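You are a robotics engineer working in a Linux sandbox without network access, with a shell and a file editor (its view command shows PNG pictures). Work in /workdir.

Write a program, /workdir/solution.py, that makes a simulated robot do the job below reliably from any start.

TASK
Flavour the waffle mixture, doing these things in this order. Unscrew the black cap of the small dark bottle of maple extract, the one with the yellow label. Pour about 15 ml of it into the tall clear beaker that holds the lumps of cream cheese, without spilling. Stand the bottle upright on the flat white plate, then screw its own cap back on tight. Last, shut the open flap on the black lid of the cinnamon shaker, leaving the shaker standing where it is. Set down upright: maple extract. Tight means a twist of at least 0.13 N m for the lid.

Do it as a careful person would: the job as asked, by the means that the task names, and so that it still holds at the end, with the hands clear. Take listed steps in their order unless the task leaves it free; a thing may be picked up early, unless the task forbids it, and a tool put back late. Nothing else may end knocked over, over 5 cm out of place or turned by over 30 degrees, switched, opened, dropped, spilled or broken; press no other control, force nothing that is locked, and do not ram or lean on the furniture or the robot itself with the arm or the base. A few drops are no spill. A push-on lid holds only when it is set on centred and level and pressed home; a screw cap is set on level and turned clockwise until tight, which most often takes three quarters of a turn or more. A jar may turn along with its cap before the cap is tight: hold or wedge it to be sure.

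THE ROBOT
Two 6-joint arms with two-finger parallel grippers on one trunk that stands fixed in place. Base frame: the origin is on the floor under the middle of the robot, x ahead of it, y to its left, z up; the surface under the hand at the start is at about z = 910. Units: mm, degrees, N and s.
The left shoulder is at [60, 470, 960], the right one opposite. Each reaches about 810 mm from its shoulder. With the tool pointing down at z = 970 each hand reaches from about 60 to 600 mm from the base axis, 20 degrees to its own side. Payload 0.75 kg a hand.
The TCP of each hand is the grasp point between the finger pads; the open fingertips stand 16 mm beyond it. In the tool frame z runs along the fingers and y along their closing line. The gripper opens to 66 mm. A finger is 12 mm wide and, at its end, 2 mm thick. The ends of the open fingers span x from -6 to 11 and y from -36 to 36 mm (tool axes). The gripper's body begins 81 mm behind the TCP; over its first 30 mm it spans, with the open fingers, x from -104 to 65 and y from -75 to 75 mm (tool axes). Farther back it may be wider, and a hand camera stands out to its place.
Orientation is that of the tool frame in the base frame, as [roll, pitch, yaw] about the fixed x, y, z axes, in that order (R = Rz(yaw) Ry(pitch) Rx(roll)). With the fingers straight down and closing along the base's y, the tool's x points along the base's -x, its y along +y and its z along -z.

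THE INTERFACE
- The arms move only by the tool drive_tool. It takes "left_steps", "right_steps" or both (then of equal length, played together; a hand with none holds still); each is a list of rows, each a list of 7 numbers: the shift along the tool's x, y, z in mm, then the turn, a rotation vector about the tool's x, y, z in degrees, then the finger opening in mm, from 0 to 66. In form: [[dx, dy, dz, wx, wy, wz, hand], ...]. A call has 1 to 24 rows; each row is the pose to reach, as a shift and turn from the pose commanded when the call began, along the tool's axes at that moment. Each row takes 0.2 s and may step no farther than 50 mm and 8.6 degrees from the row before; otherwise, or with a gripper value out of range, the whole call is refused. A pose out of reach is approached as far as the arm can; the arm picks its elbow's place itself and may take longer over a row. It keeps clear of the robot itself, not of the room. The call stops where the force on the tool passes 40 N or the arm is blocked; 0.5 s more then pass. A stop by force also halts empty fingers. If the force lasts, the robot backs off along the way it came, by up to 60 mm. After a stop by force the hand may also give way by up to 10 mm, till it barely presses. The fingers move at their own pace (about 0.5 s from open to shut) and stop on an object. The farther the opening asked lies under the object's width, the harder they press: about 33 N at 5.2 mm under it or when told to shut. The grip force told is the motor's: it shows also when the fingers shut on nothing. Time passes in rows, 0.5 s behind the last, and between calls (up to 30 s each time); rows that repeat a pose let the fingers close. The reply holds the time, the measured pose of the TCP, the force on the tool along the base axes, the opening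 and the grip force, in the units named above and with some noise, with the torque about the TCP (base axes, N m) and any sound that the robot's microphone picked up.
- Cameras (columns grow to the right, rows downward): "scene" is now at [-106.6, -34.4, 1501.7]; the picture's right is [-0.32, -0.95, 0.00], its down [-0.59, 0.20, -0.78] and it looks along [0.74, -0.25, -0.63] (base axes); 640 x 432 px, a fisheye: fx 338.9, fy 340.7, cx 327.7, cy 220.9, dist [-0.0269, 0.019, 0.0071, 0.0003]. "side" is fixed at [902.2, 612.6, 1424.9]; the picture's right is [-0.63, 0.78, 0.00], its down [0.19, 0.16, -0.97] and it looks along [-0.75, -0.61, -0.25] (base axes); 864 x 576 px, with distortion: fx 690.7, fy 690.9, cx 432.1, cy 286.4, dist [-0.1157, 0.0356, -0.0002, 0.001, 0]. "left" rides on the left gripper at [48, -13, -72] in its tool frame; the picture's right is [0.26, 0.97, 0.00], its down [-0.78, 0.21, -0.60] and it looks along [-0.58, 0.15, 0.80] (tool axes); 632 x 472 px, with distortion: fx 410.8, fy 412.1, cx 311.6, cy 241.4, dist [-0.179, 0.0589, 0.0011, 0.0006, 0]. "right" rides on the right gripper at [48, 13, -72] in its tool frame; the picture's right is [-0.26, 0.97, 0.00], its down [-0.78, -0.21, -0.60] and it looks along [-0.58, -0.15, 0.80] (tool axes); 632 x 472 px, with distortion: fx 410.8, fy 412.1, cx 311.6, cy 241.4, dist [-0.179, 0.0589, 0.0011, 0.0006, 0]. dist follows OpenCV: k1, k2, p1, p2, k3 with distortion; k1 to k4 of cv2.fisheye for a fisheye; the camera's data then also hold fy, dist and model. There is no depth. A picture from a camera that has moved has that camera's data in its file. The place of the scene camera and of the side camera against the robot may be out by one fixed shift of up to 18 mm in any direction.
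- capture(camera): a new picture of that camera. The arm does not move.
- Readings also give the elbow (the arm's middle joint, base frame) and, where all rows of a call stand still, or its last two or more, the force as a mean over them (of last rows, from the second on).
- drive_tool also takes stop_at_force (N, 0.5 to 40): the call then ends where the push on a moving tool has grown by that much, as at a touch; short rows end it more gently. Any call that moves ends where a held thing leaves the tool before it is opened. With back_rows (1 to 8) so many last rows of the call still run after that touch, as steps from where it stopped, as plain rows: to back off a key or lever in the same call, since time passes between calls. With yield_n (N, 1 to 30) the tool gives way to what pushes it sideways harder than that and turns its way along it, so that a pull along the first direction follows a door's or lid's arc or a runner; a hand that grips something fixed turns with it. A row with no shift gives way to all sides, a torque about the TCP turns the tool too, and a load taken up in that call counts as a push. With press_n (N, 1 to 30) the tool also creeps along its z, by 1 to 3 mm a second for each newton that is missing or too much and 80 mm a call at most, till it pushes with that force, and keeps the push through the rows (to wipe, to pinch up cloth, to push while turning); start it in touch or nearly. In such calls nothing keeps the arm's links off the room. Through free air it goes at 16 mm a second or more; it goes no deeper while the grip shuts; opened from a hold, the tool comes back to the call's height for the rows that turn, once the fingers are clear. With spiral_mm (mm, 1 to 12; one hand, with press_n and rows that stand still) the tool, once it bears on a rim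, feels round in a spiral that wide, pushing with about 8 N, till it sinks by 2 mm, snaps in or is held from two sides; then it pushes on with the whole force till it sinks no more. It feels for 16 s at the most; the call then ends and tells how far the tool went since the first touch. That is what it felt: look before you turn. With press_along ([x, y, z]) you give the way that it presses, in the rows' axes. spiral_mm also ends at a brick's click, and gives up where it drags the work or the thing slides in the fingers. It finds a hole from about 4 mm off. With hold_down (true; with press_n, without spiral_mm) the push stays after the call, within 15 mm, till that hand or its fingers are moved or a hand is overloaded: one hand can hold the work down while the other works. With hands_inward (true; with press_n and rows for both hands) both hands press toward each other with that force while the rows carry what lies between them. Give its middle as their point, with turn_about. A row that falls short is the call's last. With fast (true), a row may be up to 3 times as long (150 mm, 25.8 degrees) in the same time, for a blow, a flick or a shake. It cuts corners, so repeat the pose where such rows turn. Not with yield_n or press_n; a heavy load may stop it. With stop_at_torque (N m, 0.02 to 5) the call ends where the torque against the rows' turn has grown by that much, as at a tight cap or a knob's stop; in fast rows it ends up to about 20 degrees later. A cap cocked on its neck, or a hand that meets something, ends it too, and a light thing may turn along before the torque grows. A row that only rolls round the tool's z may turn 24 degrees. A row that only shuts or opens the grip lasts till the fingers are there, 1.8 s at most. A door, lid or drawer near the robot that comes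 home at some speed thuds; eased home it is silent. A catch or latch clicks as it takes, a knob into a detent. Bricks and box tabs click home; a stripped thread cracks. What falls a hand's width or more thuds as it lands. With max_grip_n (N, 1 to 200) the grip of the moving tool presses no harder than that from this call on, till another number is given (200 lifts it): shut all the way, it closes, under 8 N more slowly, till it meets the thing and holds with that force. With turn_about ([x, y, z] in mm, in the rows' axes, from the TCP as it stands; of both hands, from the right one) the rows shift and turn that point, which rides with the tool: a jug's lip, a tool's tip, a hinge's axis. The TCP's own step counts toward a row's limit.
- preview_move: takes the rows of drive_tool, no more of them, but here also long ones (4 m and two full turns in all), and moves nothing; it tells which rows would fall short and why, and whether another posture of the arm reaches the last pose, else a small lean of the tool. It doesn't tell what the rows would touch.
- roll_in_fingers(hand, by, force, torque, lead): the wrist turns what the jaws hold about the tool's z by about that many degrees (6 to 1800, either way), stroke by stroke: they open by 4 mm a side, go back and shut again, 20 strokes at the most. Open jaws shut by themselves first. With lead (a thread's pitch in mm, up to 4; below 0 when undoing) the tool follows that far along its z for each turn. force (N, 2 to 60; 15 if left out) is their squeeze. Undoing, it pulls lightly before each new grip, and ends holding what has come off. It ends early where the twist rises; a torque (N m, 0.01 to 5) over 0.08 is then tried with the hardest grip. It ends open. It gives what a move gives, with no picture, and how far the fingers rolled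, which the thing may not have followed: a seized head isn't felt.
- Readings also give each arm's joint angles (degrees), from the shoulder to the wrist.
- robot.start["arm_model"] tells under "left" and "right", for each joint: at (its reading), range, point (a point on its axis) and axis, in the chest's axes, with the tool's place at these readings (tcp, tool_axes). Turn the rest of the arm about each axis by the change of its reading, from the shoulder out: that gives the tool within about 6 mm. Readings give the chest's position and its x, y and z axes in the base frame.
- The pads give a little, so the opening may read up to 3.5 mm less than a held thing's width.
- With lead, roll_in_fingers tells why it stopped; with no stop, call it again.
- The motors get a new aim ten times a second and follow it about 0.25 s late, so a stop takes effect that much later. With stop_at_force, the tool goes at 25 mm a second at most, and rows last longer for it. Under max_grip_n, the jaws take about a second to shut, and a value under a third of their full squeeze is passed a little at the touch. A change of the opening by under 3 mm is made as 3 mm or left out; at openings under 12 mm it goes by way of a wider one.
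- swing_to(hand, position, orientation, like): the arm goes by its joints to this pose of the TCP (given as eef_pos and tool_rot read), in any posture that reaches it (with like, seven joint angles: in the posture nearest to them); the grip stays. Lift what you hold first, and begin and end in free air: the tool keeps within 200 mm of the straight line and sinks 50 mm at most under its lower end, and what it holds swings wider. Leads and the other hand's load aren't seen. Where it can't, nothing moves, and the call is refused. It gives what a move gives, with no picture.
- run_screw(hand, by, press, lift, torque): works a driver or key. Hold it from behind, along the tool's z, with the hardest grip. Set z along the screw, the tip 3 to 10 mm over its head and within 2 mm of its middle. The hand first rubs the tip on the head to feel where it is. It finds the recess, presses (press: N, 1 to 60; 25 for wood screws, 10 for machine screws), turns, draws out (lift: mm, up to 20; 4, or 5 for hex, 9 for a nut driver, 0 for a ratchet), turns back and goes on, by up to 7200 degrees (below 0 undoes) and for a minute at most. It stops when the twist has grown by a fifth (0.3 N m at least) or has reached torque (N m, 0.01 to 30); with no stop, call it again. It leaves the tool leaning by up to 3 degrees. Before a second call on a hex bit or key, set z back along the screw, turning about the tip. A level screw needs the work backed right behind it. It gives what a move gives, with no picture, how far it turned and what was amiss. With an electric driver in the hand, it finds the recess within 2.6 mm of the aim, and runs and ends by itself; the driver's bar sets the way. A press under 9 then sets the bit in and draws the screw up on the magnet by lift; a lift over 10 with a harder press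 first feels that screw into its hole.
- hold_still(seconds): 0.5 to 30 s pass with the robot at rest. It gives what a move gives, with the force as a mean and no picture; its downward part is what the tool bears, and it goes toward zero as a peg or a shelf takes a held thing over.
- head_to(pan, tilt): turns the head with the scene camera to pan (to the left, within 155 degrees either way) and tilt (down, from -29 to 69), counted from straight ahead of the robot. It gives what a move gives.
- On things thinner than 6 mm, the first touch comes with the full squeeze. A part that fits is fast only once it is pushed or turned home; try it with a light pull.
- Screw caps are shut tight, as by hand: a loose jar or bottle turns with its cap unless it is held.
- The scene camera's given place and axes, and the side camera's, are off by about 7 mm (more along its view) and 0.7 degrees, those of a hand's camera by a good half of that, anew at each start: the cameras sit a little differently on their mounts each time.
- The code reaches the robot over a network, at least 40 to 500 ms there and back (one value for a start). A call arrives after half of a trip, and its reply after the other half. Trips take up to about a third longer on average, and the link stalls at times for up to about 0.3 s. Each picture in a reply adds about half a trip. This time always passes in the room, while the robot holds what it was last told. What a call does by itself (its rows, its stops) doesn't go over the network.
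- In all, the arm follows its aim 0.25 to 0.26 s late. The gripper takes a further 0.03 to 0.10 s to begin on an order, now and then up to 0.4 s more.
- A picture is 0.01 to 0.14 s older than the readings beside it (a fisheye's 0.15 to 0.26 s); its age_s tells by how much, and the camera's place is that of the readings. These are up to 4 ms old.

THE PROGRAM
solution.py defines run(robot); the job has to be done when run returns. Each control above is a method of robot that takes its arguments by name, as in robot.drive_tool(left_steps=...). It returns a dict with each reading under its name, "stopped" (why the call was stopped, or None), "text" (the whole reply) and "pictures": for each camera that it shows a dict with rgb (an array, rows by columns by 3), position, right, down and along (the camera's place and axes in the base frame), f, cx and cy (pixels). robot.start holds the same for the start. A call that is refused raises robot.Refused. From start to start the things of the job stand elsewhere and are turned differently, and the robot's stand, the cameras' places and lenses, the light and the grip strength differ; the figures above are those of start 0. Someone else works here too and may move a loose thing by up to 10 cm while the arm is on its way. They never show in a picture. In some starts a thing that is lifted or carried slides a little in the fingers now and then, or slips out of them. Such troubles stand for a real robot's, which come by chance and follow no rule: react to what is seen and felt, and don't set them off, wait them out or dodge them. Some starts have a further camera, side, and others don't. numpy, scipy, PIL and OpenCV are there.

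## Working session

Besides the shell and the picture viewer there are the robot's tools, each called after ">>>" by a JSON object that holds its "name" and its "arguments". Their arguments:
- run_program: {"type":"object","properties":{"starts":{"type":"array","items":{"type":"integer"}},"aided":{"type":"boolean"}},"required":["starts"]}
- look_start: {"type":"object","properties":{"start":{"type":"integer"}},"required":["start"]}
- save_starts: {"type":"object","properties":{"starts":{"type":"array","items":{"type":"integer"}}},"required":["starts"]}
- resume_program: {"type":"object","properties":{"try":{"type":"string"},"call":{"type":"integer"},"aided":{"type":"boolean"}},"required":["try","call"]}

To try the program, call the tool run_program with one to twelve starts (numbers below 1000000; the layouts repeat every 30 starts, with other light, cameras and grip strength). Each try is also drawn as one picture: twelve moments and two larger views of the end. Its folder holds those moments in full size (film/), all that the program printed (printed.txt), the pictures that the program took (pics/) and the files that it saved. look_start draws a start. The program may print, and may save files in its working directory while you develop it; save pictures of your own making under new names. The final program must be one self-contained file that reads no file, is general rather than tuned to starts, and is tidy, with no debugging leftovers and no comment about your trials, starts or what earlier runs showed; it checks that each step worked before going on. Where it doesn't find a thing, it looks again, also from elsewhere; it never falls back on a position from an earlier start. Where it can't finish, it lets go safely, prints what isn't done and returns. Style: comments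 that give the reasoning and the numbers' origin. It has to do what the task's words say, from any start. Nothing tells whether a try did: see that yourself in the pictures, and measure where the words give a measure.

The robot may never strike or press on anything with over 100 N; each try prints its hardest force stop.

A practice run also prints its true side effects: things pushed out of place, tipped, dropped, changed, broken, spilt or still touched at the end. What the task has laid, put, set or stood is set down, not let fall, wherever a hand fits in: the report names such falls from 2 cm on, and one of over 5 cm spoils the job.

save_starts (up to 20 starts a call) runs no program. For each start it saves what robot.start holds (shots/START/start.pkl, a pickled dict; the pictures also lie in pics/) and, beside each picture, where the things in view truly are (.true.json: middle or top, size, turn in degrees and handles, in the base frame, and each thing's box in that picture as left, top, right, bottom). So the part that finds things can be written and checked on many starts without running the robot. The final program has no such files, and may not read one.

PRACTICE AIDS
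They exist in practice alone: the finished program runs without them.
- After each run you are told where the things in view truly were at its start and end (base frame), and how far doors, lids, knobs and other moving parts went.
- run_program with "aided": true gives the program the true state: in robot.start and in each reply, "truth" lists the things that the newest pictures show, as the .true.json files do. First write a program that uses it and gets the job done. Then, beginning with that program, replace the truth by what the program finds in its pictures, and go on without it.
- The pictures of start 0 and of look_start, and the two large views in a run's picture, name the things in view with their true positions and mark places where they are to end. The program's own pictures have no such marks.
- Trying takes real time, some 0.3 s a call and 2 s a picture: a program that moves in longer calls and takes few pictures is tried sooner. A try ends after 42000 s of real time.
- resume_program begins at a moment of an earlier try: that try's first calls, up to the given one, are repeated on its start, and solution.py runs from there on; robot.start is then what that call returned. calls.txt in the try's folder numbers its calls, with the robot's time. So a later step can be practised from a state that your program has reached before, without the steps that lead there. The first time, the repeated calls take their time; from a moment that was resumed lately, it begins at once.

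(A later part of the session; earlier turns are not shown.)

```bash
cd /workdir; cat src/c_arm.py
```

```text
# -------------------------------------------------------------------------------------- arms

JOINTS = [0, 1, 3, 4, 5, 6]  # of the seven readings, the third is a joint that these arms lack
OPEN = 66.0
# Spheres (x, y, z, radius) in tool axes round the given gripper body, its camera and the wrist.
HAND = [(0, -52, -101, 25), (0, 52, -101, 25), (0, 0, -105, 30), (-42, 0, -108, 30),
        (-76, 0, -108, 32), (50, 0, -92, 30), (0, 0, -145, 45), (0, 0, -195, 45)]


class Link:
    """The robot, with its newest readings kept at hand."""

    def __init__(self, robot):
        self.robot, self.last, self.heard = robot, robot.start, set()

    def call(self, name, **arguments):
        reply = getattr(self.robot, name)(**arguments)
        if "clock" in reply:
            self.last = reply
        for line in reply["text"].splitlines():
            if line.startswith("heard"):
                self.heard.update(sound for sound in ("click", "thud") if sound in line)
        return reply

    def look(self, camera):
        return View(self.call("capture", camera=camera)["pictures"][camera])


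class Arm:
    """One arm. It is commanded in its joints, through rows that follow the joints' path, so that
    the wrist's roll and the elbow never take a surprising way round."""

    def __init__(self, link, side):
        self.link, self.side = link, side
        model = link.robot.start["arm_model"][side]
        chest = np.array(link.last["chest position"], float)
        chest_axes = np.array(link.last["chest axes"], float)
        self.zero = np.array(model["at"], float)[JOINTS]
        self.limits = np.array(model["range"], float)[JOINTS]
        self.pivots = chest + np.array(model["point"], float)[JOINTS] @ chest_axes
        self.hinges = unit(np.array(model["axis"], float)[JOINTS] @ chest_axes)
        self.tool = (chest + np.array(model["tcp"], float) @ chest_axes,
                     Rotation.from_matrix((np.array(model["tool_axes"], float) @ chest_axes).T).as_matrix())
        self.shoulder = self.pivots[1]
        self.askew = np.zeros(6)  # how far each joint truly stands beyond its reading
        self.order = self.joints  # the joint angles last commanded
        # By how much the order has to lead each joint as its angle falls (row 0) or grows
        # (row 1). Only the shoulder, lifting the arm, sticks by much; the rest is learnt.
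        self.lead = np.array([[-0.2, -1.5, -0.3, 0, -0.2, 0], [0.2, 0, 0, 0, 0, 0]])
        self.opening = OPEN  # as last commanded
        camera = View(link.robot.start["pictures"][side])
        self.eye, self.eye_axes = (camera.eye - self.tcp) @ self.axes, camera.axes @ self.axes
        self.eye_trust = 0.5
        self.load = []  # spheres like HAND, round what the fingers hold

    def read(self, name):
        return self.link.last[f"{self.side}_{name}"]

    @property
    def joints(self):
        """The joint readings, sharpened by the tool's reading, which is the steadier."""
        axes = Rotation.from_euler("xyz", self.read("tool_rot"), degrees=True).as_matrix()
        rough = np.array(self.read("joint angles"))[JOINTS]
        return self.solve(np.array(self.read("eef_pos")), axes, rough, 4, 10)[0] + self.askew

    @property
    def tcp(self):
        return self.forward(self.joints)[0]

    @property
    def axes(self):
        return self.forward(self.joints)[1]

    @property
    def gap(self):
        return self.read("finger_gap")

    def azimuth(self, point):
        return bearing(point - self.shoulder)

    def look(self):
        """The camera is up to 10 mm off its given place. The open fingers, which it has in view,
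        tell by how much, as soon as they stand out against something pale."""
        view, tcp, axes = self.link.look(self.side), self.tcp, self.axes
        view.eye, view.axes = tcp + axes @ self.eye, self.eye_axes @ axes.T
        if self.gap > OPEN - 2 and self.eye_trust < 0.93:
            offset, score = view.finger_offset(tcp, axes, self.gap)
            if score > self.eye_trust:
                self.eye, self.eye_trust = self.eye - offset, score
                view.eye = tcp + axes @ self.eye
        view.hide_fingers(tcp, axes, self.gap)
        return view

    def in_hand(self, thing):
        return Found((thing.foot - self.tcp) @ self.axes, thing.axis @ self.axes, thing.score)

    def in_room(self, thing):
        return Found(self.tcp + self.axes @ thing.foot, self.axes @ thing.axis, thing.score)

    def plumb(self, standing):
        """What stands on the counter is upright, so its seeming lean is the wrist's unread one.
        Takes that into account from now on, and gives the thing's place anew."""
        seen, hinges = self.in_hand(standing), self.forward(self.joints)[3]
        change = np.zeros(6)
        change[3:5] = np.linalg.lstsq(hinges[3:5, :2].T, vector(between(standing.axis, UP))[:2], rcond=0.3)[0]
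        self.askew, self.order = self.askew + change, self.order + change
        return self.in_room(seen)

    def forward(self, joints):
        """The tool's place and axes, and each joint's pivot and hinge, for one posture or many."""
        steps = matrix((self.hinges * (joints - self.zero)[..., None]).reshape(-1, 3))
        steps = np.moveaxis(steps.reshape(joints.shape + (3, 3)), -3, 0)
        turn, shift, pivots, hinges = np.eye(3), 0.0, [], []
        for pivot, hinge, step in zip(self.pivots, self.hinges, steps):
            shift = shift + turn @ pivot
            turn = turn @ step
            pivots.append(shift + 0 * turn[..., 0])
            hinges.append(turn @ hinge)
            shift = shift - turn @ pivot
        return turn @ self.tool[0] + shift, turn @ self.tool[1], np.stack(pivots, -2), np.stack(hinges, -2)

    def solve(self, tcp, axes, joints, rounds=40, damping=4, lever=200, free=1):
        """Damped least squares from the given joints, of which only the free ones move.
        A radian of the tool's turn counts as lever mm; 200 is the hand's length."""
        for _ in range(rounds):
            place, turn, pivots, hinges = self.forward(joints)
            error = np.r_[tcp - place, lever * np.radians(vector(axes @ turn.T))]
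            if norm(error) < 0.02:
                break
            slopes = np.vstack([np.cross(hinges, place - pivots).T, lever * hinges.T]) * free
            step = np.degrees(slopes.T @ np.linalg.solve(slopes @ slopes.T + damping ** 2 * np.eye(6), error))
            joints = joints + step / max(1, np.abs(step).max() / 20)
        return joints, norm(error)

    def posture(self, tcp, axes, near=None):
        """Elbow-up joint angles for a pose, with the wrist nearest to near's; None if out of reach."""
        near = self.order if near is None else near
        wrist = tcp - 200 * axes[:, 2]
        turn = self.zero[0] + self.hinges[0, 2] * self.azimuth(wrist)
        joints, error = self.solve(tcp, axes, np.array([turn, 0, 95, 0, near[4], near[5]]))
        if abs(joints[5]) > 174:
            joints[5] -= math.copysign(360, joints[5])
        # The elbow is straight at 11 degrees; near that the arm cannot correct its sag.
        usable = (np.all((joints > self.limits[:, 0] + 1) & (joints < self.limits[:, 1] - 1))
                  and joints[2] > 24 and abs(joints[3]) < 80)
        return joints if error < 0.5 and usable else None

    def reaches(self, tcp, axes):
        return self.posture(tcp, axes) is not None

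    def leaning(self, tcp, axes):
        """A pose in free air, with the fingers tipped outward if it is out of reach otherwise."""
        tipped = (matrix(angle * heading(self.azimuth(tcp) - 90)) @ axes for angle in range(0, 16, 3))
        return tcp, next((other for other in tipped if self.reaches(tcp, other)), axes)

    def needed(self, tcp, axes, near=None):
        joints = self.posture(tcp, axes, near)
        if joints is None:
            raise Trouble(f"the {self.side} hand cannot reach {np.round(tcp).tolist()}")
        return joints

    def clearance(self, joints, obstacles):
        """Least distance of forearm, hand and load from upright cylinders (x, y, radius, top)."""
        tcp, axes, pivots, _ = self.forward(np.atleast_2d(joints))
        fingers = [(2, side * (self.gap / 2 + 0.8 * radius - 4), z, radius) for side in (-1, 1)
                   for z, radius in ((8, 10), (-14, 14), (-40, 18), (-66, 22))]
        local = np.array(fingers + HAND + self.load, float)
        forearm = [pivots[:, [4]] + share * (pivots[:, [2]] - pivots[:, [4]]) for share in (0.2, 0.4, 0.6)]
        centres = np.concatenate([tcp[:, None] + local[:, :3] @ axes.transpose(0, 2, 1), *forearm], 1)
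        obstacles = np.array(obstacles, float)
        aside = np.linalg.norm(centres[..., None, :2] - obstacles[:, :2], axis=-1) - obstacles[:, 2]
        above = centres[..., None, 2] - obstacles[:, 3]
        distance = np.where((aside > 0) & (above > 0), np.hypot(aside, above), np.maximum(aside, above))
        return (distance.min(-1) - np.r_[local[:, 3], 45, 45, 45]).min(-1)

    def drive(self, *waypoints, speed=150.0, turn=40.0, rest=0, **options):
        """Command a path through joint waypoints; speed in mm/s, turn in degrees/s."""
        path = [self.order]
        for goal in waypoints:
            places, turns = self.forward(np.linspace(path[-1], goal, 9))[:2]
            seconds = 8 * max(np.linalg.norm(np.diff(places, axis=0), axis=1).max() / speed,
                              np.linalg.norm(vector(turns[:-1].transpose(0, 2, 1) @ turns[1:]), axis=1).max() / turn)
            path += list(np.linspace(path[-1], goal, max(1, math.ceil(seconds / 0.2)) + 1)[1:])
        path = np.array(path[1:] + [path[-1]] * rest)
        for first in range(0, len(path), 24):
            tcp, axes = self.forward(self.order - self.askew)[:2]
            places, turns = self.forward(path[first:first + 24] - self.askew)[:2]
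            rows = np.column_stack([(places - tcp) @ axes, vector(axes.T @ turns), np.full(len(places), self.opening)])
            reply = self.link.call("drive_tool", **{f"{self.side}_steps": rows.tolist()}, **options)
            self.order = path[first:first + 24][-1]
            if self.fell_short(reply):
                return False
        return True

    def fell_short(self, reply):
        if not reply["stopped"] and "out of reach" not in reply["text"]:
            return False
        self.order = self.joints
        if "left the tool" in reply["text"]:
            raise Lost(f"the {self.side} hand has lost what it held")
        return True

    def move(self, *waypoints, stops=3, **how):
        """Drive through free air, with the order leading each joint by what its friction needs.
        With the arm stretched, that friction alone can read as 40 N; then the move is taken up again."""
        now = self.joints
        change = waypoints[-1] - (now, *waypoints)[-2]
        way, moving = ((change > 0).astype(int), np.arange(6)), np.abs(change) > 0.02
        lead = np.where(moving, self.lead[way], self.order - now)
        if self.drive(*(joints + lead for joints in waypoints), **how):
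            self.lead[way] += moving * np.clip(self.order - self.joints - self.lead[way], -0.6, 0.6)
        elif stops and self.order[2] < 65:
            detours = [norm(self.order - a) + norm(self.order - b) - norm(a - b)
                       for a, b in zip((now, *waypoints), waypoints)]
            self.move(*waypoints[np.argmin(detours):], stops=stops - 1, speed=40)
        else:
            raise Trouble(f"the {self.side} arm was stopped on its way")

    def swing(self, joints, splits=2):
        """For moves that straighten the wrist on the way, where rows would stall. A swing for
        which the robot finds no way is made in halves."""
        tcp, axes = self.forward(joints - self.askew)[:2]
        try:
            reply = self.link.call("swing_to", hand=self.side, position=tcp.tolist(),
                                   orientation=Rotation.from_matrix(axes).as_euler("xyz", degrees=True).tolist(),
                                   like=np.insert(joints - self.askew, 2, 0).tolist())
        except self.link.robot.Refused:
            if not splits:
                raise
            self.swing((self.joints + joints) / 2, splits - 1)
            return self.swing(joints, splits - 1)
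        self.order = np.array(joints)
        if self.fell_short(reply):
            raise Trouble(f"the {self.side} arm was stopped on its way")

    def go(self, tcp, axes, within=4.0, **how):
        """Along a straight line to a pose nearby, and on to within so many mm of it."""
        start, joints, goal = self.tcp, self.joints, self.needed(tcp, axes)
        shares = np.linspace(0, 1, 2 + int(norm(tcp - start) / 60))[1:]
        on_way = joints + shares[:, None] * (goal - joints)
        self.move(*(self.solve(start + share * (tcp - start), self.forward(guess)[1], guess)[0]
                    for share, guess in zip(shares, on_way)), **how)
        self.trim(tcp, axes, within)

    def trim(self, tcp, axes, within):
        """The shoulder sticks too much for small steps, so these are left to the other joints and
        the last millimetres to the wrist, at the cost of a slight lean."""
        for _ in range(5):
            miss = tcp - self.tcp
            if norm(miss[:2]) < within and abs(miss[2]) < max(within, 2):
                break
            if norm(miss) > 5:
                self.move(self.solve(tcp, axes, self.joints)[0])
            else:
                arm = norm(miss[:2]) > 2.5 or abs(miss[2]) > max(within, 2)
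                self.move(self.solve(tcp, axes, self.joints, 3, lever=40, free=[arm, 0, arm, 1, 1, 1])[0])

    def travel(self, goal, obstacles, speed=150.0):
        """To a posture, 35 mm clear of everything where the two ends leave that much: the places
        of things and the hand's own are each good to about 15 mm."""
        start = self.joints

        def judge(vias):
            points = np.array([start, *vias, goal])
            path = np.concatenate([np.linspace(a, b, 16) for a, b in zip(points, points[1:])])
            clear = self.clearance(path, obstacles)
            strides = np.linalg.norm(np.diff(self.forward(path)[0], axis=0), axis=1)
            lawful = np.all((vias > self.limits[:, 0] + 1) & (vias < self.limits[:, 1] - 1) & (vias[:, [2]] > 24))
            return strides @ (1 + np.maximum(35 - clear[1:], 0) ** 2 / 20) if lawful else np.inf, clear

        vias = np.linspace(start, goal, 4)[1:3]
        cost, clear = judge(vias)
        enough = min(35, clear[0], clear[-1])
        direct = clear.min() > enough - 1
        random = np.random.default_rng(0)
        for spread in [] if direct else np.geomspace(25, 2, 300):
            # The wrist undoes what shoulder and elbow add to the pitch, so a load stays upright.
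            a, b, c = random.normal(0, spread, (3, 2)) * (random.random(2) < 0.7)
            other = vias + np.column_stack([a, b, c, 0 * a, -b - c, 0 * a])
            if (verdict := judge(other))[0] < cost:
                vias, (cost, clear) = other, verdict
        if clear.min() < min(15, enough - 5):
            raise Trouble(f"the {self.side} hand finds no clear way")
        route = [goal] if direct else [*vias, goal]
        if all(start[4] * joints[4] > 0 for joints in route):
            self.move(*route, speed=speed)
        else:
            for joints in route:
                self.swing(joints)

    def shift(self, offset, roll=0.0, **how):
        """Change the order as it stands, with no regard to friction: for moves in contact."""
        tcp, axes = self.forward(self.order)[:2]
        return self.drive(self.solve(tcp + offset, axes, self.order)[0] + self.rolled(roll), **how)

    def rolled(self, angle):
        """The change of the joints that rolls the tool about its z."""
        return np.r_[np.zeros(5), angle * np.sign(self.hinges[5] @ self.tool[1][:, 2])]

    def roll_to(self, joint_angle):
        self.drive(np.r_[self.order[:5], joint_angle], turn=110)

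    def shoulder_step(self):
        """The change of the shoulder alone that lowers the hand by 1 mm. It moves on a slight arc,
        but without the sideways scatter of the other joints' friction."""
        return np.array([0, math.degrees(1 / norm(flat(self.tcp - self.shoulder))), 0, 0, 0, 0])

    def on_arc(self, joints, height):
        """The pose, so much higher, from which the shoulder alone brings the hand to a posture."""
        return self.forward(joints - height * self.shoulder_step())[:2]

    def descend(self, tcp, axes, within, **how):
        """Like go, but true in height too, where trimming up and down overshoots by 4 mm."""
        self.go(*self.on_arc(self.needed(tcp, axes), 5), within, **how)
        self.sink_to(tcp[2] - 0.5)

    def sink_to(self, height):
        for _ in range(8):
            if self.tcp[2] < height + 1.5:
                break
            self.drive(self.order + min(self.tcp[2] - height, 6) * self.shoulder_step())

    def pressing(self):
        """The downward push. The elbow's friction makes the force reading jump along the line from
        shoulder to wrist, by 20 N in a stretched arm, so only the part across that line is used."""
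        force, line = np.array(self.read("force")), self.forward(self.joints)[2][4] - self.shoulder
        return force[2] - line[2] * (force @ flat(line)) / norm(flat(line)) ** 2

    def lower(self, most, by_shoulder=False):
        """Go on downward till something bears the hand, which then stays put and falls behind its
        order. 5 mm behind are about 6 N, and more than a free joint's scatter. Where the load slides
        up between the fingers instead, the force tells; sinking freely it reads about 7 N."""
        tcp, axes = self.forward(self.order)[:2]
        step = self.shoulder_step() if by_shoulder else self.solve(tcp - UP, axes, self.order)[0] - self.order
        height, ordered, sunk = self.tcp[2], 0, [0]
        for count in range(int(most / 3) + 12):
            stuck = sunk[-1] < 1 and count < 5  # up to 15 mm of order go into breaking the shoulder free
            self.drive(self.order + 3 * step)
            sunk.append(height - self.tcp[2])
            ordered = sunk[-1] if stuck else ordered + 3
            if (ordered - sunk[-1] > 5 and sunk[-1] - sunk[-3] < 1.5) or self.pressing() > 19:
                self.drive(self.order - np.clip(ordered - sunk[-1] - 2, 1, 6) * step)
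                return True
            if sunk[-1] > most:
                break
        return False

    def push(self, more, roll=0.0, **how):
        """Push straight down by so many newtons more. Ordering a lower place would also push
        sideways, so each joint is wound up by its own share; they take up to 6 N m to the degree."""
        tcp, _, pivots, hinges = self.forward(self.joints)
        levers = np.cross(hinges, tcp - pivots) @ -UP / 1000
        return self.drive(self.order + more * levers / 6 + self.rolled(roll), **how)

    def bear_down(self, force, roll=0.0):
        """One step toward a steady push with this force."""
        return self.push(np.clip(force - self.pressing(), -12, 9), roll)

    def set_fingers(self, opening):
        if opening == OPEN and not self.opening:  # opened at one go, a finger can take a light thing along
            self.opening = min(self.gap + 7, OPEN)
            self.drive(self.order, rest=2)
        self.opening = opening
        self.drive(self.order, rest=2)
        if opening:
            self.load = []

    def holds(self, width):
        """The pads give, and the fingers bend round what lies deep between them."""
        return 0.78 * width < self.gap < width + 2

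    def check_hold(self, width):
        if not self.holds(width):
            raise Lost(f"the {self.side} hand has lost what it held")
```

```bash
cd /workdir; head -c 29000 src/d_job.py
```

```text
# --------------------------------------------------------------------------------------- job

# Each thing with the least score that it has in the scene camera's pictures.
THINGS = {"bottle": (CAPPED, 0.42), "beaker": (DISTANT_BEAKER, 0.35), "plate": (PLATE, 0.45),
          "shaker": (SHAKER, 0.45)}
MOVED = 130.0  # someone may move a thing by 100 mm; the rest is for the cameras' errors
ROLLED = 160.0  # a dropped cap is sought this far from the hand; another bottle's black cap lies farther off
HEAD = (-8.0, 47.0)  # pan and tilt that take in all that the arms can reach
CAP_WIDTH = 23.0
# The right TCP over the bottle's foot: to hold the cap as deep as the shoulder lets the fingertips
# go, and to carry the bottle by its body, where it can slide by 25 mm and still be held.
TOP_GRIP, CARRY_GRIP = 90.0, 45.0
# Pressed down and turned, the fingers creep along the cap by 4 mm. From here they don't reach the
# shoulder, where they would turn the bottle itself and a loose cap would feel tight.
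SCREW_GRIP = 98.0
BODY_GRIP = 22.0  # the same for the left hand, whose body then stays under the right one's
LOOKOUT = 140.0  # the right TCP over its foot to look for it, with the fingertips 30 mm over the cap
FALLEN_GRIP = 52.0  # across a bottle that lies on its side; this leaves room for the left fingers
# The bottle's foot where the hands meet: between the shoulders and short of the counter, where
# nothing can be in the way.
STATION = np.array([110.0, -40.0, 995.0])
CARRY = 1000.0  # the height at which its foot clears what lies on the counter
# What lies about on the counter, as one vast cylinder: its side is the nearest that the edge comes.
CLUTTER = (9200.0, 0.0, 9000.0, COUNTER + 55)
WOUND, UNWOUND = 165.0, -165.0  # the right wrist's roll at either end of a stroke
CROSSED = 90.0  # and the roll, either way, at which the hands' fingers pass between each other
WRIST_DOWN, WRIST_UP = np.array([0, 0, 0, 0, 45, 0]), np.array([0, 0, 0, 0, -45, 0])
# The left TCP from the rim's middle while it pours. The mouth, 69 mm from the TCP, is then 15 mm
# short of the middle, as the stream curves onward, and the bottle stays 12 mm over the rim.
POUR_SIDE, POUR_HEIGHT, HOVER = 84.0, 42.0, 75.0
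POOL_CLOSED = 0.7  # the dark share of the beaker's floor; glints on the ripples take up to a fifth
CAP_GRIP = 19.0  # TCP over the counter to pick the cap up, which leaves 3 mm under the fingertips
# Taken at the first pitch and set down at the second, the cap is past its balance and settles on
# its next face, while the gripper's body stays 35 mm over the counter.
TIPPING = (53.0, 123.0)
TIGHT, WRIST_FRICTION = 0.13, 0.05  # N m: the task's twist, and what the wrist reads as it rolls with no load
NIP = 42.0  # the robot's stop at 40 N comes a quarter second late, so for one row the hand can press this hard
FINGERTIP = np.array([1.0, 0.0, 16.0])
CAMERA_UP = -160.0  # the left wrist's roll that puts its camera on top, short of the joint's stop
READY_ROLL = 35.0  # with the hand's pitch a tilt of 45 degrees; a full bottle runs from about 65


def capped_at(foot):
    """The standing bottle as an obstacle."""
    return [(*foot[:2], BOTTLE_RADIUS, foot[2] + CAPPED_HEIGHT)]


def held_across(swivel):
    """A bottle picked up from its side, in the tool's axes, with its foot swivelled toward the fingertips."""
    axis = matrix([0, -swivel, 0]) @ [-1, 0, 0]
    return Found(4 * UP - FALLEN_GRIP * axis, axis, 1.0)


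class Job:
    def __init__(self, robot):
        self.link = Link(robot)
        self.left, self.right = Arm(self.link, "left"), Arm(self.link, "right")
        self.home = {arm: arm.order for arm in (self.left, self.right)}
        self.seen = {}  # where the scene camera last saw each thing's foot
        self.bias = np.zeros(3)  # from there to where the right hand finds it
        self.spot = None  # a bare place on the counter
        self.hanging = self.held = None  # the load of the right and of the left hand, in its tool's axes
        self.cap = self.stood = None  # where the cap and the open bottle were set down
        self.cap_error = 0.0  # by how much the camera misjudges the cap's depth in the fingers
        self.station = None  # both arms' joints as the cap came off

    # ---- finding things

    def place(self, name):
        return self.seen[name] + self.bias

    def sight(self, view, name, sure=False, anywhere=False):
        """Note where a thing shows in a scene picture: near its last place, if it has one. Where a
        hand may be hiding it, only a sure sighting counts."""
        shape, least = THINGS[name]

        def allowed(feet):
            """Within the arms' reach; this leaves out the white bowl and the bottles by the wall."""
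            by_right_hand = np.linalg.norm((feet - self.right.shoulder)[..., :2], axis=-1) < 640
            ahead = np.linalg.norm(feet[..., :2], axis=-1) < 760
            return (feet[..., 0] > 200) & (by_right_hand | (ahead & (name != "plate")))

        region = (self.seen[name], MOVED) if name in self.seen and not anywhere else ([450, -180, COUNTER], 680)
        found = view.find(shape, *region, lean=0.5, rise=0, allowed=allowed)
        if name == "bottle" and found.score < least and not sure:  # before something black, only its label shows
            found, least = view.find(LABELLED, *region, lean=0.5, rise=0, allowed=allowed), 0.66
        if in_sight := found.score > (0.6 if sure else least) and allowed(found.foot):
            self.seen[name] = at_height(found.foot, COUNTER)
        return in_sight

    def survey(self, *needed):
        """Look for all things; for those needed, again with the head turned if they don't show."""
        view = self.link.look("scene")
        missing = [name for name in THINGS if not self.sight(view, name, name not in needed) and name in needed]
        for pan, tilt in ((20, 5), (-20, -8), (0, 0)) if missing else ():
            self.turn_head(pan, tilt)
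            other = self.link.look("scene")
            missing = [name for name in missing if not self.sight(other, name, anywhere=True)]
        if missing:
            raise Trouble(f"cannot find the {missing[0]}")
        return view

    def turn_head(self, pan, tilt):
        self.link.call("head_to", pan=HEAD[0] + pan, tilt=HEAD[1] + tilt)
        self.link.call("hold_still", seconds=0.5)  # its pictures are up to 0.26 s old

    def tall_things(self):
        return [(*self.place("beaker")[:2], BEAKER_RADIUS, COUNTER + BEAKER_HEIGHT),
                (*self.place("shaker")[:2], SHAKER_RADIUS, COUNTER + SHAKER_HEIGHT + FLAP_LENGTH),
                *([] if self.stood is None else capped_at(self.stood))]

    def travel(self, arm, tcp, axes, near=None, also=(), **how):
        arm.travel(arm.needed(tcp, axes, near), [CLUTTER, *self.tall_things(), *also], **how)

    def go_home(self, arm, also=()):
        arm.travel(self.home[arm], [CLUTTER, *self.tall_things(), *also])

    def bare_spot(self, view):
        """The place in easy reach of the right hand with the most plain, pale counter round it.
        The spot chosen before stays while it has room for the open fingers."""
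        x, y = np.meshgrid(np.arange(150, 700, 4.0), np.arange(-850, -50, 4.0))
        grid = np.stack([x, y, np.full_like(x, COUNTER)], -1)
        light = np.nan_to_num(view.at(view.light, grid - self.bias))
        plain = (light > 0.5) & (cv2.morphologyEx(light, cv2.MORPH_GRADIENT, np.ones((3, 3))) < 0.07)
        room = 4 * cv2.distanceTransform(np.pad(plain, 1).astype(np.uint8), cv2.DIST_L2, 5)[1:-1, 1:-1]
        # The rolling gripper sweeps 128 mm; it has to miss the beaker and a bottle on the plate.
        for name, berth in (("plate", 130), ("beaker", 170), ("shaker", 140)):
            room = np.minimum(room, np.linalg.norm(grid - self.place(name), axis=-1) - berth)
        if self.spot is None or room.flat[np.argmin(np.linalg.norm(grid - self.spot, axis=-1))] < 35:
            reach = np.linalg.norm((grid - self.right.shoulder)[..., :2], axis=-1)
            remote = np.abs(reach - 380) + 0.3 * np.linalg.norm(grid - self.place("plate"), axis=-1)
            worth = np.where((reach > 320) & (reach < 485), np.minimum(room, 80) - 0.05 * remote, 0)
            if worth.max() < 20:
                raise Trouble("no bare place on the counter")
            self.spot = grid.reshape(-1, 3)[np.argmax(worth)]
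        return self.spot

    # ---- the bottle in the right hand

    def down(self, point, roll=0.0):
        return aim(self.right.azimuth(point), 90, roll)

    def grasp_poses(self, foot, way):
        """For a way (pitch, swerve, roll, grip): the tool's axes, and two places to look from, on
        the camera's side, the grasp, and the lift, which draws in from the end of the reach. The
        middle of the pads, 8 mm beyond the TCP, meets the same height at any pitch."""
        pitch, swerve, roll, grip = way
        axes, inward = aim(self.right.azimuth(foot) + swerve, pitch, roll), flat(self.right.shoulder - foot)
        grasp = foot + UP * (grip - 8) - 8 * axes[:, 2]
        lifted = grasp + UP * (CARRY - COUNTER) + unit(inward) * np.clip(norm(inward) - 470, 0, 30)
        return axes, [grasp + axes @ [30, 0, -95], grasp + axes @ [10, 0, -45], grasp, lifted]

    def room_for(self, foot, way):
        """The least clearance in the poses of a grasp, if all of them are well within reach."""
        arm = self.right
        axes, places = self.grasp_poses(foot, way)
        postures = [arm.posture(tcp, axes, self.home[arm]) for tcp in places]
        if any(joints is None or joints[2] < 36 or joints[4] < 15 for joints in postures):
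            return -math.inf
        return arm.clearance(np.array(postures), self.tall_things()).min()

    def choose_grasp(self, foot, before):
        """Straight down and by the body if it can be; else pitched, turned or by the cap, as little
        as reach and room ask. Each drawback counts as so many mm of room."""
        ways = [(90, 0, roll, grip) for grip in (CARRY_GRIP, TOP_GRIP) for roll in range(-135, 136, 45)]
        # Set down any flatter than this, the body grip would straighten the wrist.
        ways += [(pitch, swerve, 0, grip) for grip, flattest in ((CARRY_GRIP, 50), (TOP_GRIP, 40))
                 for pitch in (75, 62, flattest) for swerve in range(-60, 61, 15)]
        best = (-math.inf, 0, None)
        for way in ways:
            pitch, swerve, roll, grip = way
            worth = 4 * (way == before) - (90 - pitch) / 5 - abs(swerve) / 15 - abs(roll) / 45 - 15 * (grip == TOP_GRIP)
            if worth + 35 > best[0] and (room := self.room_for(foot, way)) > 5:
                best = max(best, (worth + min(room, 35), room, way))
        if not best[2]:
            raise Trouble("no room or reach to take the bottle")
        return best[2]

    def see_standing(self, foot, reach, rise):
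        found = self.right.look().find(CAPPED, foot, reach, rise=rise)
        if found.score < 0.15:
            raise Lost("the bottle is not where it was seen")
        return self.right.plumb(found)

    def close_in(self):
        """Bring the open fingers round the bottle, looking before each step. Gives the bottle and
        the way to take it."""
        arm, foot = self.right, self.place("bottle")
        way = self.choose_grasp(foot, None)
        for _ in range(5):
            axes, places = self.grasp_poses(foot, way)
            self.travel(arm, places[0], axes, self.home[arm], capped_at(foot))
            before = self.seen["bottle"], foot, way
            in_sight = self.sight(self.link.look("scene"), "bottle")
            if norm(self.seen["bottle"] - before[0]) > 15:
                foot = self.place("bottle")
                way = self.choose_grasp(foot, way)
                continue
            found = self.see_standing(foot, 50, 20)
            foot = at_height(found.foot, COUNTER)
            if not in_sight and norm(foot - before[1]) > 20:  # it may have been moved behind the hand
                self.go_home(arm, capped_at(foot))
                self.survey("bottle")
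            self.bias = foot - self.seen["bottle"]  # the cameras' difference holds for all things
            way = self.choose_grasp(foot, way)
            if norm(foot - before[1]) < 15 and way == before[2]:
                break
        else:
            raise Lost("the bottle's place keeps changing")
        for step, within in ((1, 3), (2, 1.5), (2, 1.5)):
            axes, places = self.grasp_poses(found.foot, way)
            if norm(places[step] - arm.tcp) < 2.5:
                break
            arm.go(places[step], axes, within, speed=80)
            found = self.see_standing(found.foot, 12, 12)
        if norm(flat(found.foot - self.place("bottle"))) < 20:
            self.bias = flat(found.foot - self.seen["bottle"])
        return found, way

    def see_bottle(self, shape, bottle, standing):
        """The bottle between the open right fingers, within 20 mm of where it is thought to be."""
        for _ in range(2):
            found = self.right.look().find(shape, bottle.foot, 20, bottle.axis, lean=5, rise=18)
            if found.score > 0.2:
                return self.right.plumb(found) if standing else found
        raise Trouble("the bottle is not between the right hand's fingers")

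    def centre_on(self, shape, bottle, grip, standing=False):
        """Bring the TCP onto the bottle's axis, so far over its foot, and the tool in line with it."""
        arm = self.right
        for moves_left in (3, 2, 1, 0):
            bottle = self.see_bottle(shape, bottle, standing)
            seen = arm.in_hand(bottle)
            miss = seen.point(grip)
            if not moves_left or (norm(miss[:2]) < 1.7 and abs(miss[2]) < 2.5 and norm(seen.axis[:2]) < 0.035):
                return bottle
            arm.descend(bottle.point(grip), between(arm.axes[:, 2], -bottle.axis) @ arm.axes, within=1.2, speed=40)

    def pick_bottle(self):
        """Gives the way that the bottle was taken."""
        arm = self.right
        self.seen.pop("bottle", None)  # the hand itself may have moved it
        self.survey("bottle")
        found, way = self.close_in()
        axes, (_, _, grasp, lifted) = self.grasp_poses(found.foot, way)
        width = CAP_WIDTH if way[3] == TOP_GRIP else 2 * BOTTLE_RADIUS
        arm.set_fingers(0)
        arm.check_hold(width)
        self.hang(found)
        arm.go(arm.tcp + 20 * UP + 5 * unit(flat(found.foot - self.place("beaker"))), axes, within=10, speed=50)
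        arm.go(lifted, axes, within=10, speed=80)
        if arm.holds(width) and self.look_at_load() < 6:
            return way
        if arm.gap > CAP_WIDTH / 2:  # it hangs too low to be carried, so it goes back
            arm.go(grasp + 65 * UP, axes, speed=80)
            arm.lower(80)
        raise Lost("the bottle has slid in the fingers")

    def look_at_load(self):
        """Notes how the bottle hangs in the right hand now, and tells how far it has slid."""
        believed = self.right.in_room(self.hanging)
        seen = self.right.look().find(LABELLED, believed.point(-10), 10, believed.axis, lean=4, rise=20)
        if seen.score < 0.3:
            return 0.0
        self.hang(seen)
        return (believed.foot - seen.foot) @ believed.axis

    def start_over(self):
        """Open the right hand and take it out of the scene camera's way."""
        arm = self.right
        arm.set_fingers(OPEN)
        floor = STATION[2] if norm(flat(arm.tcp - STATION)) < 60 else COUNTER
        if (low := floor + CAPPED_HEIGHT + 40 - arm.tcp[2]) > 0:
            self.withdraw(np.clip(low, 45, 90))
        self.go_home(arm)

    def hang(self, bottle):
        self.hanging = self.right.in_hand(bottle)
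        self.right.load = [(*self.hanging.point(height), 24) for height in (18, 48)]

    def hang_cap(self, below):
        self.hanging, self.right.load = Found(below * UP, -UP, 1.0), [(0, 0, 8, 14)]

    def set_down(self, spot, look_again, pitch=90, swerve=0):
        """Stand what the right hand holds on a spot, which look_again() tells anew from above it."""
        arm = self.right

        def pose(height):
            axes = aim(arm.azimuth(spot) + swerve, pitch) @ between(self.hanging.axis, -UP)
            return spot + UP * height - axes @ self.hanging.foot, axes

        for _ in range(4):
            height = next((h for h in range(90, 40, -10) if arm.reaches(*pose(h))), 40)
            self.travel(arm, *arm.leaning(*pose(height)), speed=120)
            spot, before = look_again(), spot
            if norm(spot - before) < 30:
                break
        else:
            raise Trouble("the place to set down on keeps changing")
        # The hand is truly up to 12 mm lower than it reads, and the load may have slid down.
        arm.go(*pose(28), speed=80)
        if not arm.lower(48):
            raise Trouble("found no ground to set down on")
        stood = arm.in_room(self.hanging).foot
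        arm.set_fingers(OPEN)
        return stood

    def set_aside(self, **slant):
        return self.set_down(self.spot, lambda: self.bare_spot(self.survey()), **slant)

    def withdraw(self, distance):
        arm = self.right
        arm.go(*arm.leaning(arm.tcp - distance * arm.axes[:, 2], arm.axes), within=10, speed=80)

    def see_fallen(self, near):
        """The bottle on its side, or None. From afar a standing one looks half like it."""
        view = self.link.look("scene")
        lying = view.find_lying(CAPPED, at_height(near, COUNTER + BOTTLE_RADIUS), 300)
        standing = view.find(CAPPED, at_height(lying.foot, COUNTER), 100, lean=0.5, rise=0)
        if lying.score < max(standing.score, THINGS["bottle"][1]):
            return None
        sight = lying.point(CAPPED.middle) - view.eye  # surer than the distance
        middle = view.eye + sight * (COUNTER + BOTTLE_RADIUS - view.eye[2]) / sight[2] + self.bias
        axis = unit(flat(lying.axis))  # its slope is up to 8 degrees off in this picture
        return Found(middle - CAPPED.middle * axis, axis, lying.score)

    def across(self, bottle, pitch, swerve, along):
        """The place and the way to close the fingers across a lying bottle, with their tips about
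        8 mm over the counter. The camera is on the foot's side, or under a pitched hand."""
        under = bottle.point(along) - BOTTLE_RADIUS * UP
        roll = bearing(-bottle.axis @ aim(self.right.azimuth(under) + swerve, pitch))
        if pitch == 90:  # square to the bottle, which slopes where one end rests on something
            slope = math.degrees(math.asin(bottle.axis[2]))
            return under, (90 - slope, -np.clip(roll, UNWOUND, WOUND), 0, BOTTLE_RADIUS + 4)
        return under, (pitch, swerve, (roll + 90) % 180 - 90, BOTTLE_RADIUS + 9)

    def choose_slant(self, bottle):
        """The pitch, swerve and place along a lying bottle to take it: from above, or else with the
        fingertips nearly level, by the middle of its body or, in a tight place, by either end."""

        def dip(slant):
            """By how many mm one open fingertip is lower than the middle between them."""
            return OPEN / 2 * abs(self.grasp_poses(*self.across(bottle, *slant))[0][2, 1])

        aslant = [sorted(itertools.product((75, 62, 50), range(-60, 61, 10), [along]), key=dip)
                  for along in (35, 15, 50)]
        for slant in itertools.chain([(90, 0, FALLEN_GRIP)], *aslant):
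            if dip(slant) < 10 and self.room_for(*self.across(bottle, *slant)) > 0:
                return slant
        raise Trouble("no room or reach to take the fallen bottle")

    def see_lying(self, bottle, reach):
        found = self.right.look().find_lying(CAPPED, bottle.point(CAPPED.middle), reach)
        if found.score < 0.3:
            raise Lost("the bottle does not lie where it was seen")
        return found

    def hold_upright(self):
        """Bring the bottle that is held across to the station. It may swivel between the fingers on
        the way, foot first; the hand then pitches down by as much."""
        arm = self.right
        self.reach_in(arm, STATION + FALLEN_GRIP * UP, aim(arm.azimuth(STATION), 0))
        arm.check_hold(2 * BOTTLE_RADIUS)
        view = arm.look()
        guesses = (arm.in_room(held_across(swivel)) for swivel in range(0, 106, 15))
        seen = max((view.find(CAPPED, guess.foot, 8, guess.axis, lean=8) for guess in guesses), key=lambda f: f.score)
        seen = arm.in_hand(seen)
        if seen.score > 0.4 and (swivel := bearing(-seen.axis[::2])) > 8:
            self.hang(arm.in_room(seen))
            axes = aim(arm.azimuth(STATION), swivel)
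            arm.swing(arm.needed(STATION - axes @ seen.foot, axes))

    def fetch_fallen(self, bottle):
        """Taken from straight above, it is upright in a level hand and goes to the station.
        If it can only be taken aslant, it is laid on the bare spot. Tells which was done."""
        arm = self.right
        for _ in range(2):
            slant = self.choose_slant(bottle)
            axes, places = self.grasp_poses(*self.across(bottle, *slant))
            self.travel(arm, places[0], axes, self.home[arm])
            bottle = self.see_lying(bottle, 50)
            axes, places = self.grasp_poses(*self.across(bottle, *slant))
            if all(arm.reaches(place, axes) for place in places[1:]):
                break
        arm.descend(places[1], axes, within=2, speed=60)
        bottle = self.see_lying(bottle, 12)
        grasp, lifted = self.grasp_poses(*self.across(bottle, *slant))[1][2:]
        arm.descend(grasp, arm.axes, within=2, speed=60)
        arm.set_fingers(0)
        arm.check_hold(2 * BOTTLE_RADIUS)
        if from_above := slant[0] == 90:
            self.hang(arm.in_room(held_across(0)))
        else:
            self.hang(bottle)
            self.hanging = arm.in_hand(Found(bottle.point(CAPPED.middle) - BOTTLE_RADIUS * UP, UP, 1.0))  # its new foot
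        arm.go(lifted, axes, within=10, speed=80)
        if from_above:
            self.hold_upright()
        else:
            self.set_aside()
        return from_above

    def fetch_standing(self):
        """The left hand can take a standing bottle only if the right one holds its body from
        straight above. A bottle that allows no such grip is first moved to the bare spot."""
        for _ in range(3):
            pitch, _, _, grip = self.pick_bottle()
            if pitch == 90 and grip == CARRY_GRIP:
                self.travel(self.right, STATION + CARRY_GRIP * UP, self.down(STATION, CROSSED), speed=120)
                self.look_at_load()
                return True
            self.set_aside()
            self.withdraw(95)
        return False

    def fetch_bottle(self):
        self.turn_head(0, 0)
        self.bare_spot(self.survey(*THINGS))
        fallen = None
        for _ in range(8):
            with contextlib.suppress(Lost):
                if self.fetch_fallen(fallen) if fallen else self.fetch_standing():
                    return
            left_at = self.right.tcp
            self.start_over()
            fallen = self.see_fallen(left_at)
        raise Trouble("cannot get hold of the bottle")

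    # ---- two hands at the station

    def reach_in(self, arm, tcp, axes):
        """The wrist bends up for a level hand so near the shoulder. The arm turns first, folded."""
        ready = arm.needed(tcp, axes, WRIST_UP)
        arm.travel(np.r_[ready[0], self.home[arm][1:]], [CLUTTER, *self.tall_things()])
        arm.swing(ready)

    def release(self, arm):
        """A level hand lets go, and leaves the way it came."""
        arm.set_fingers(OPEN)
        arm.go(arm.tcp - 100 * arm.axes[:, 2], arm.axes, within=10, speed=80)
        arm.swing(np.r_[arm.joints[0], self.home[arm][1:]])
        self.go_home(arm)

    def reach_round(self, bottle, axes):
        """Bring the open left fingers round the bottle, looking before each step. The two arms
        disagree about its place by up to 40 mm sideways, but only by 15 mm along the left one."""
        left = self.left
        for back, reach, rise in ((50, 50, 35), (0, 12, 12), (0, 8, 8)):
            foot = bottle.foot
            bottle = left.look().find(LABELLED_SIDE, foot, reach, bottle.axis, lean=4, rise=rise,
                                      allowed=lambda feet: np.abs((feet - foot) @ axes[:, 2]) < 25)
            if bottle.score < 0.2:
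                return False
            level = between(UP, bottle.axis) @ axes
            left.go(bottle.point(BODY_GRIP) - back * level[:, 2], level, within=4 if back else 2, speed=80)
        return True

    def hand_to_left(self):
        left, bottle = self.left, self.right.in_room(self.hanging)
        axes = aim(left.azimuth(STATION), 0)
        lookout = bottle.point(BODY_GRIP - 12) - 100 * axes[:, 2]  # a little low, as the camera looks upward
        self.reach_in(left, lookout, axes)
        for aside in (20, -20, 0):
            if self.reach_round(bottle, axes):
                break
            left.go(left.tcp + ((lookout - left.tcp) @ axes[:, 2]) * axes[:, 2], left.axes, within=10, speed=80)
            left.go(lookout + aside * axes[:, 1], axes, speed=80)
        else:
            raise Trouble("the left hand cannot see the bottle")
        left.set_fingers(0)
        if not left.holds(2 * BOTTLE_RADIUS):
            raise Trouble("the left hand has missed the bottle")
        self.held = Found(np.array([BODY_GRIP, 0, 0]), np.array([-1.0, 0, 0]), 1.0)
        left.load = [(-height, 0, 0, 22) for height in (-4, 23, 50)]

    def unscrew(self):
        left, right = self.left, self.right
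        bottle = right.in_room(self.hanging)
        self.station = {left: left.joints,
                        right: right.needed(bottle.point(TOP_GRIP), self.down(STATION, UNWOUND), WRIST_DOWN)}
        if abs(right.joints[5]) < CROSSED / 2:  # it has brought a fallen bottle
            self.release(right)
            self.travel(right, bottle.point(TOP_GRIP + 65), self.down(STATION, CROSSED), also=capped_at(bottle.foot))
        for _ in range(5):
            right.set_fingers(OPEN)
            right.go(bottle.point(TOP_GRIP + 8), right.axes, speed=80)
            right.roll_to(WOUND)
            bottle = self.centre_on(CAPPED, bottle, TOP_GRIP)  # a grip off the roll's axis would wrench the bottle
            with contextlib.suppress(Lost):  # the fingers may slide off a tight cap
                if self.twist_off():
                    break
        else:
            raise Trouble("the cap does not come off")
        self.hang_cap(16)
        left.check_hold(2 * BOTTLE_RADIUS)

    def twist_off(self):
        """A cap that is off lets the hands part; one still on its thread takes the bottle along."""
        left, right = self.left, self.right
        right.set_fingers(0)
        right.check_hold(CAP_WIDTH)
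        right.shift(2 * UP, UNWOUND - right.order[5], turn=50)
        self.station = {arm: arm.joints for arm in (left, right)}
        apart, order = right.tcp[2] - left.tcp[2], right.order
        right.go(right.tcp + 22 * UP, right.axes, within=30, speed=30)
        if right.tcp[2] - left.tcp[2] > apart + 13 and right.holds(CAP_WIDTH):
            return True
        right.drive(order, speed=30)
        return False

    def park_cap(self):
        try:
            self.right.go(self.right.tcp + 30 * UP, self.right.axes, within=10)
            self.set_cap_aside()
        except Lost:
            self.recover_cap()

    def set_cap_aside(self, **slant):
        self.cap = at_height(self.set_aside(**slant), COUNTER)
        self.withdraw(90)

    def open_bottle(self):
        self.fetch_bottle()
        self.hand_to_left()
        self.unscrew()
        self.park_cap()
```

```bash
cd /workdir; tail -c +29001 src/d_job.py
```

```text
(no output)
```

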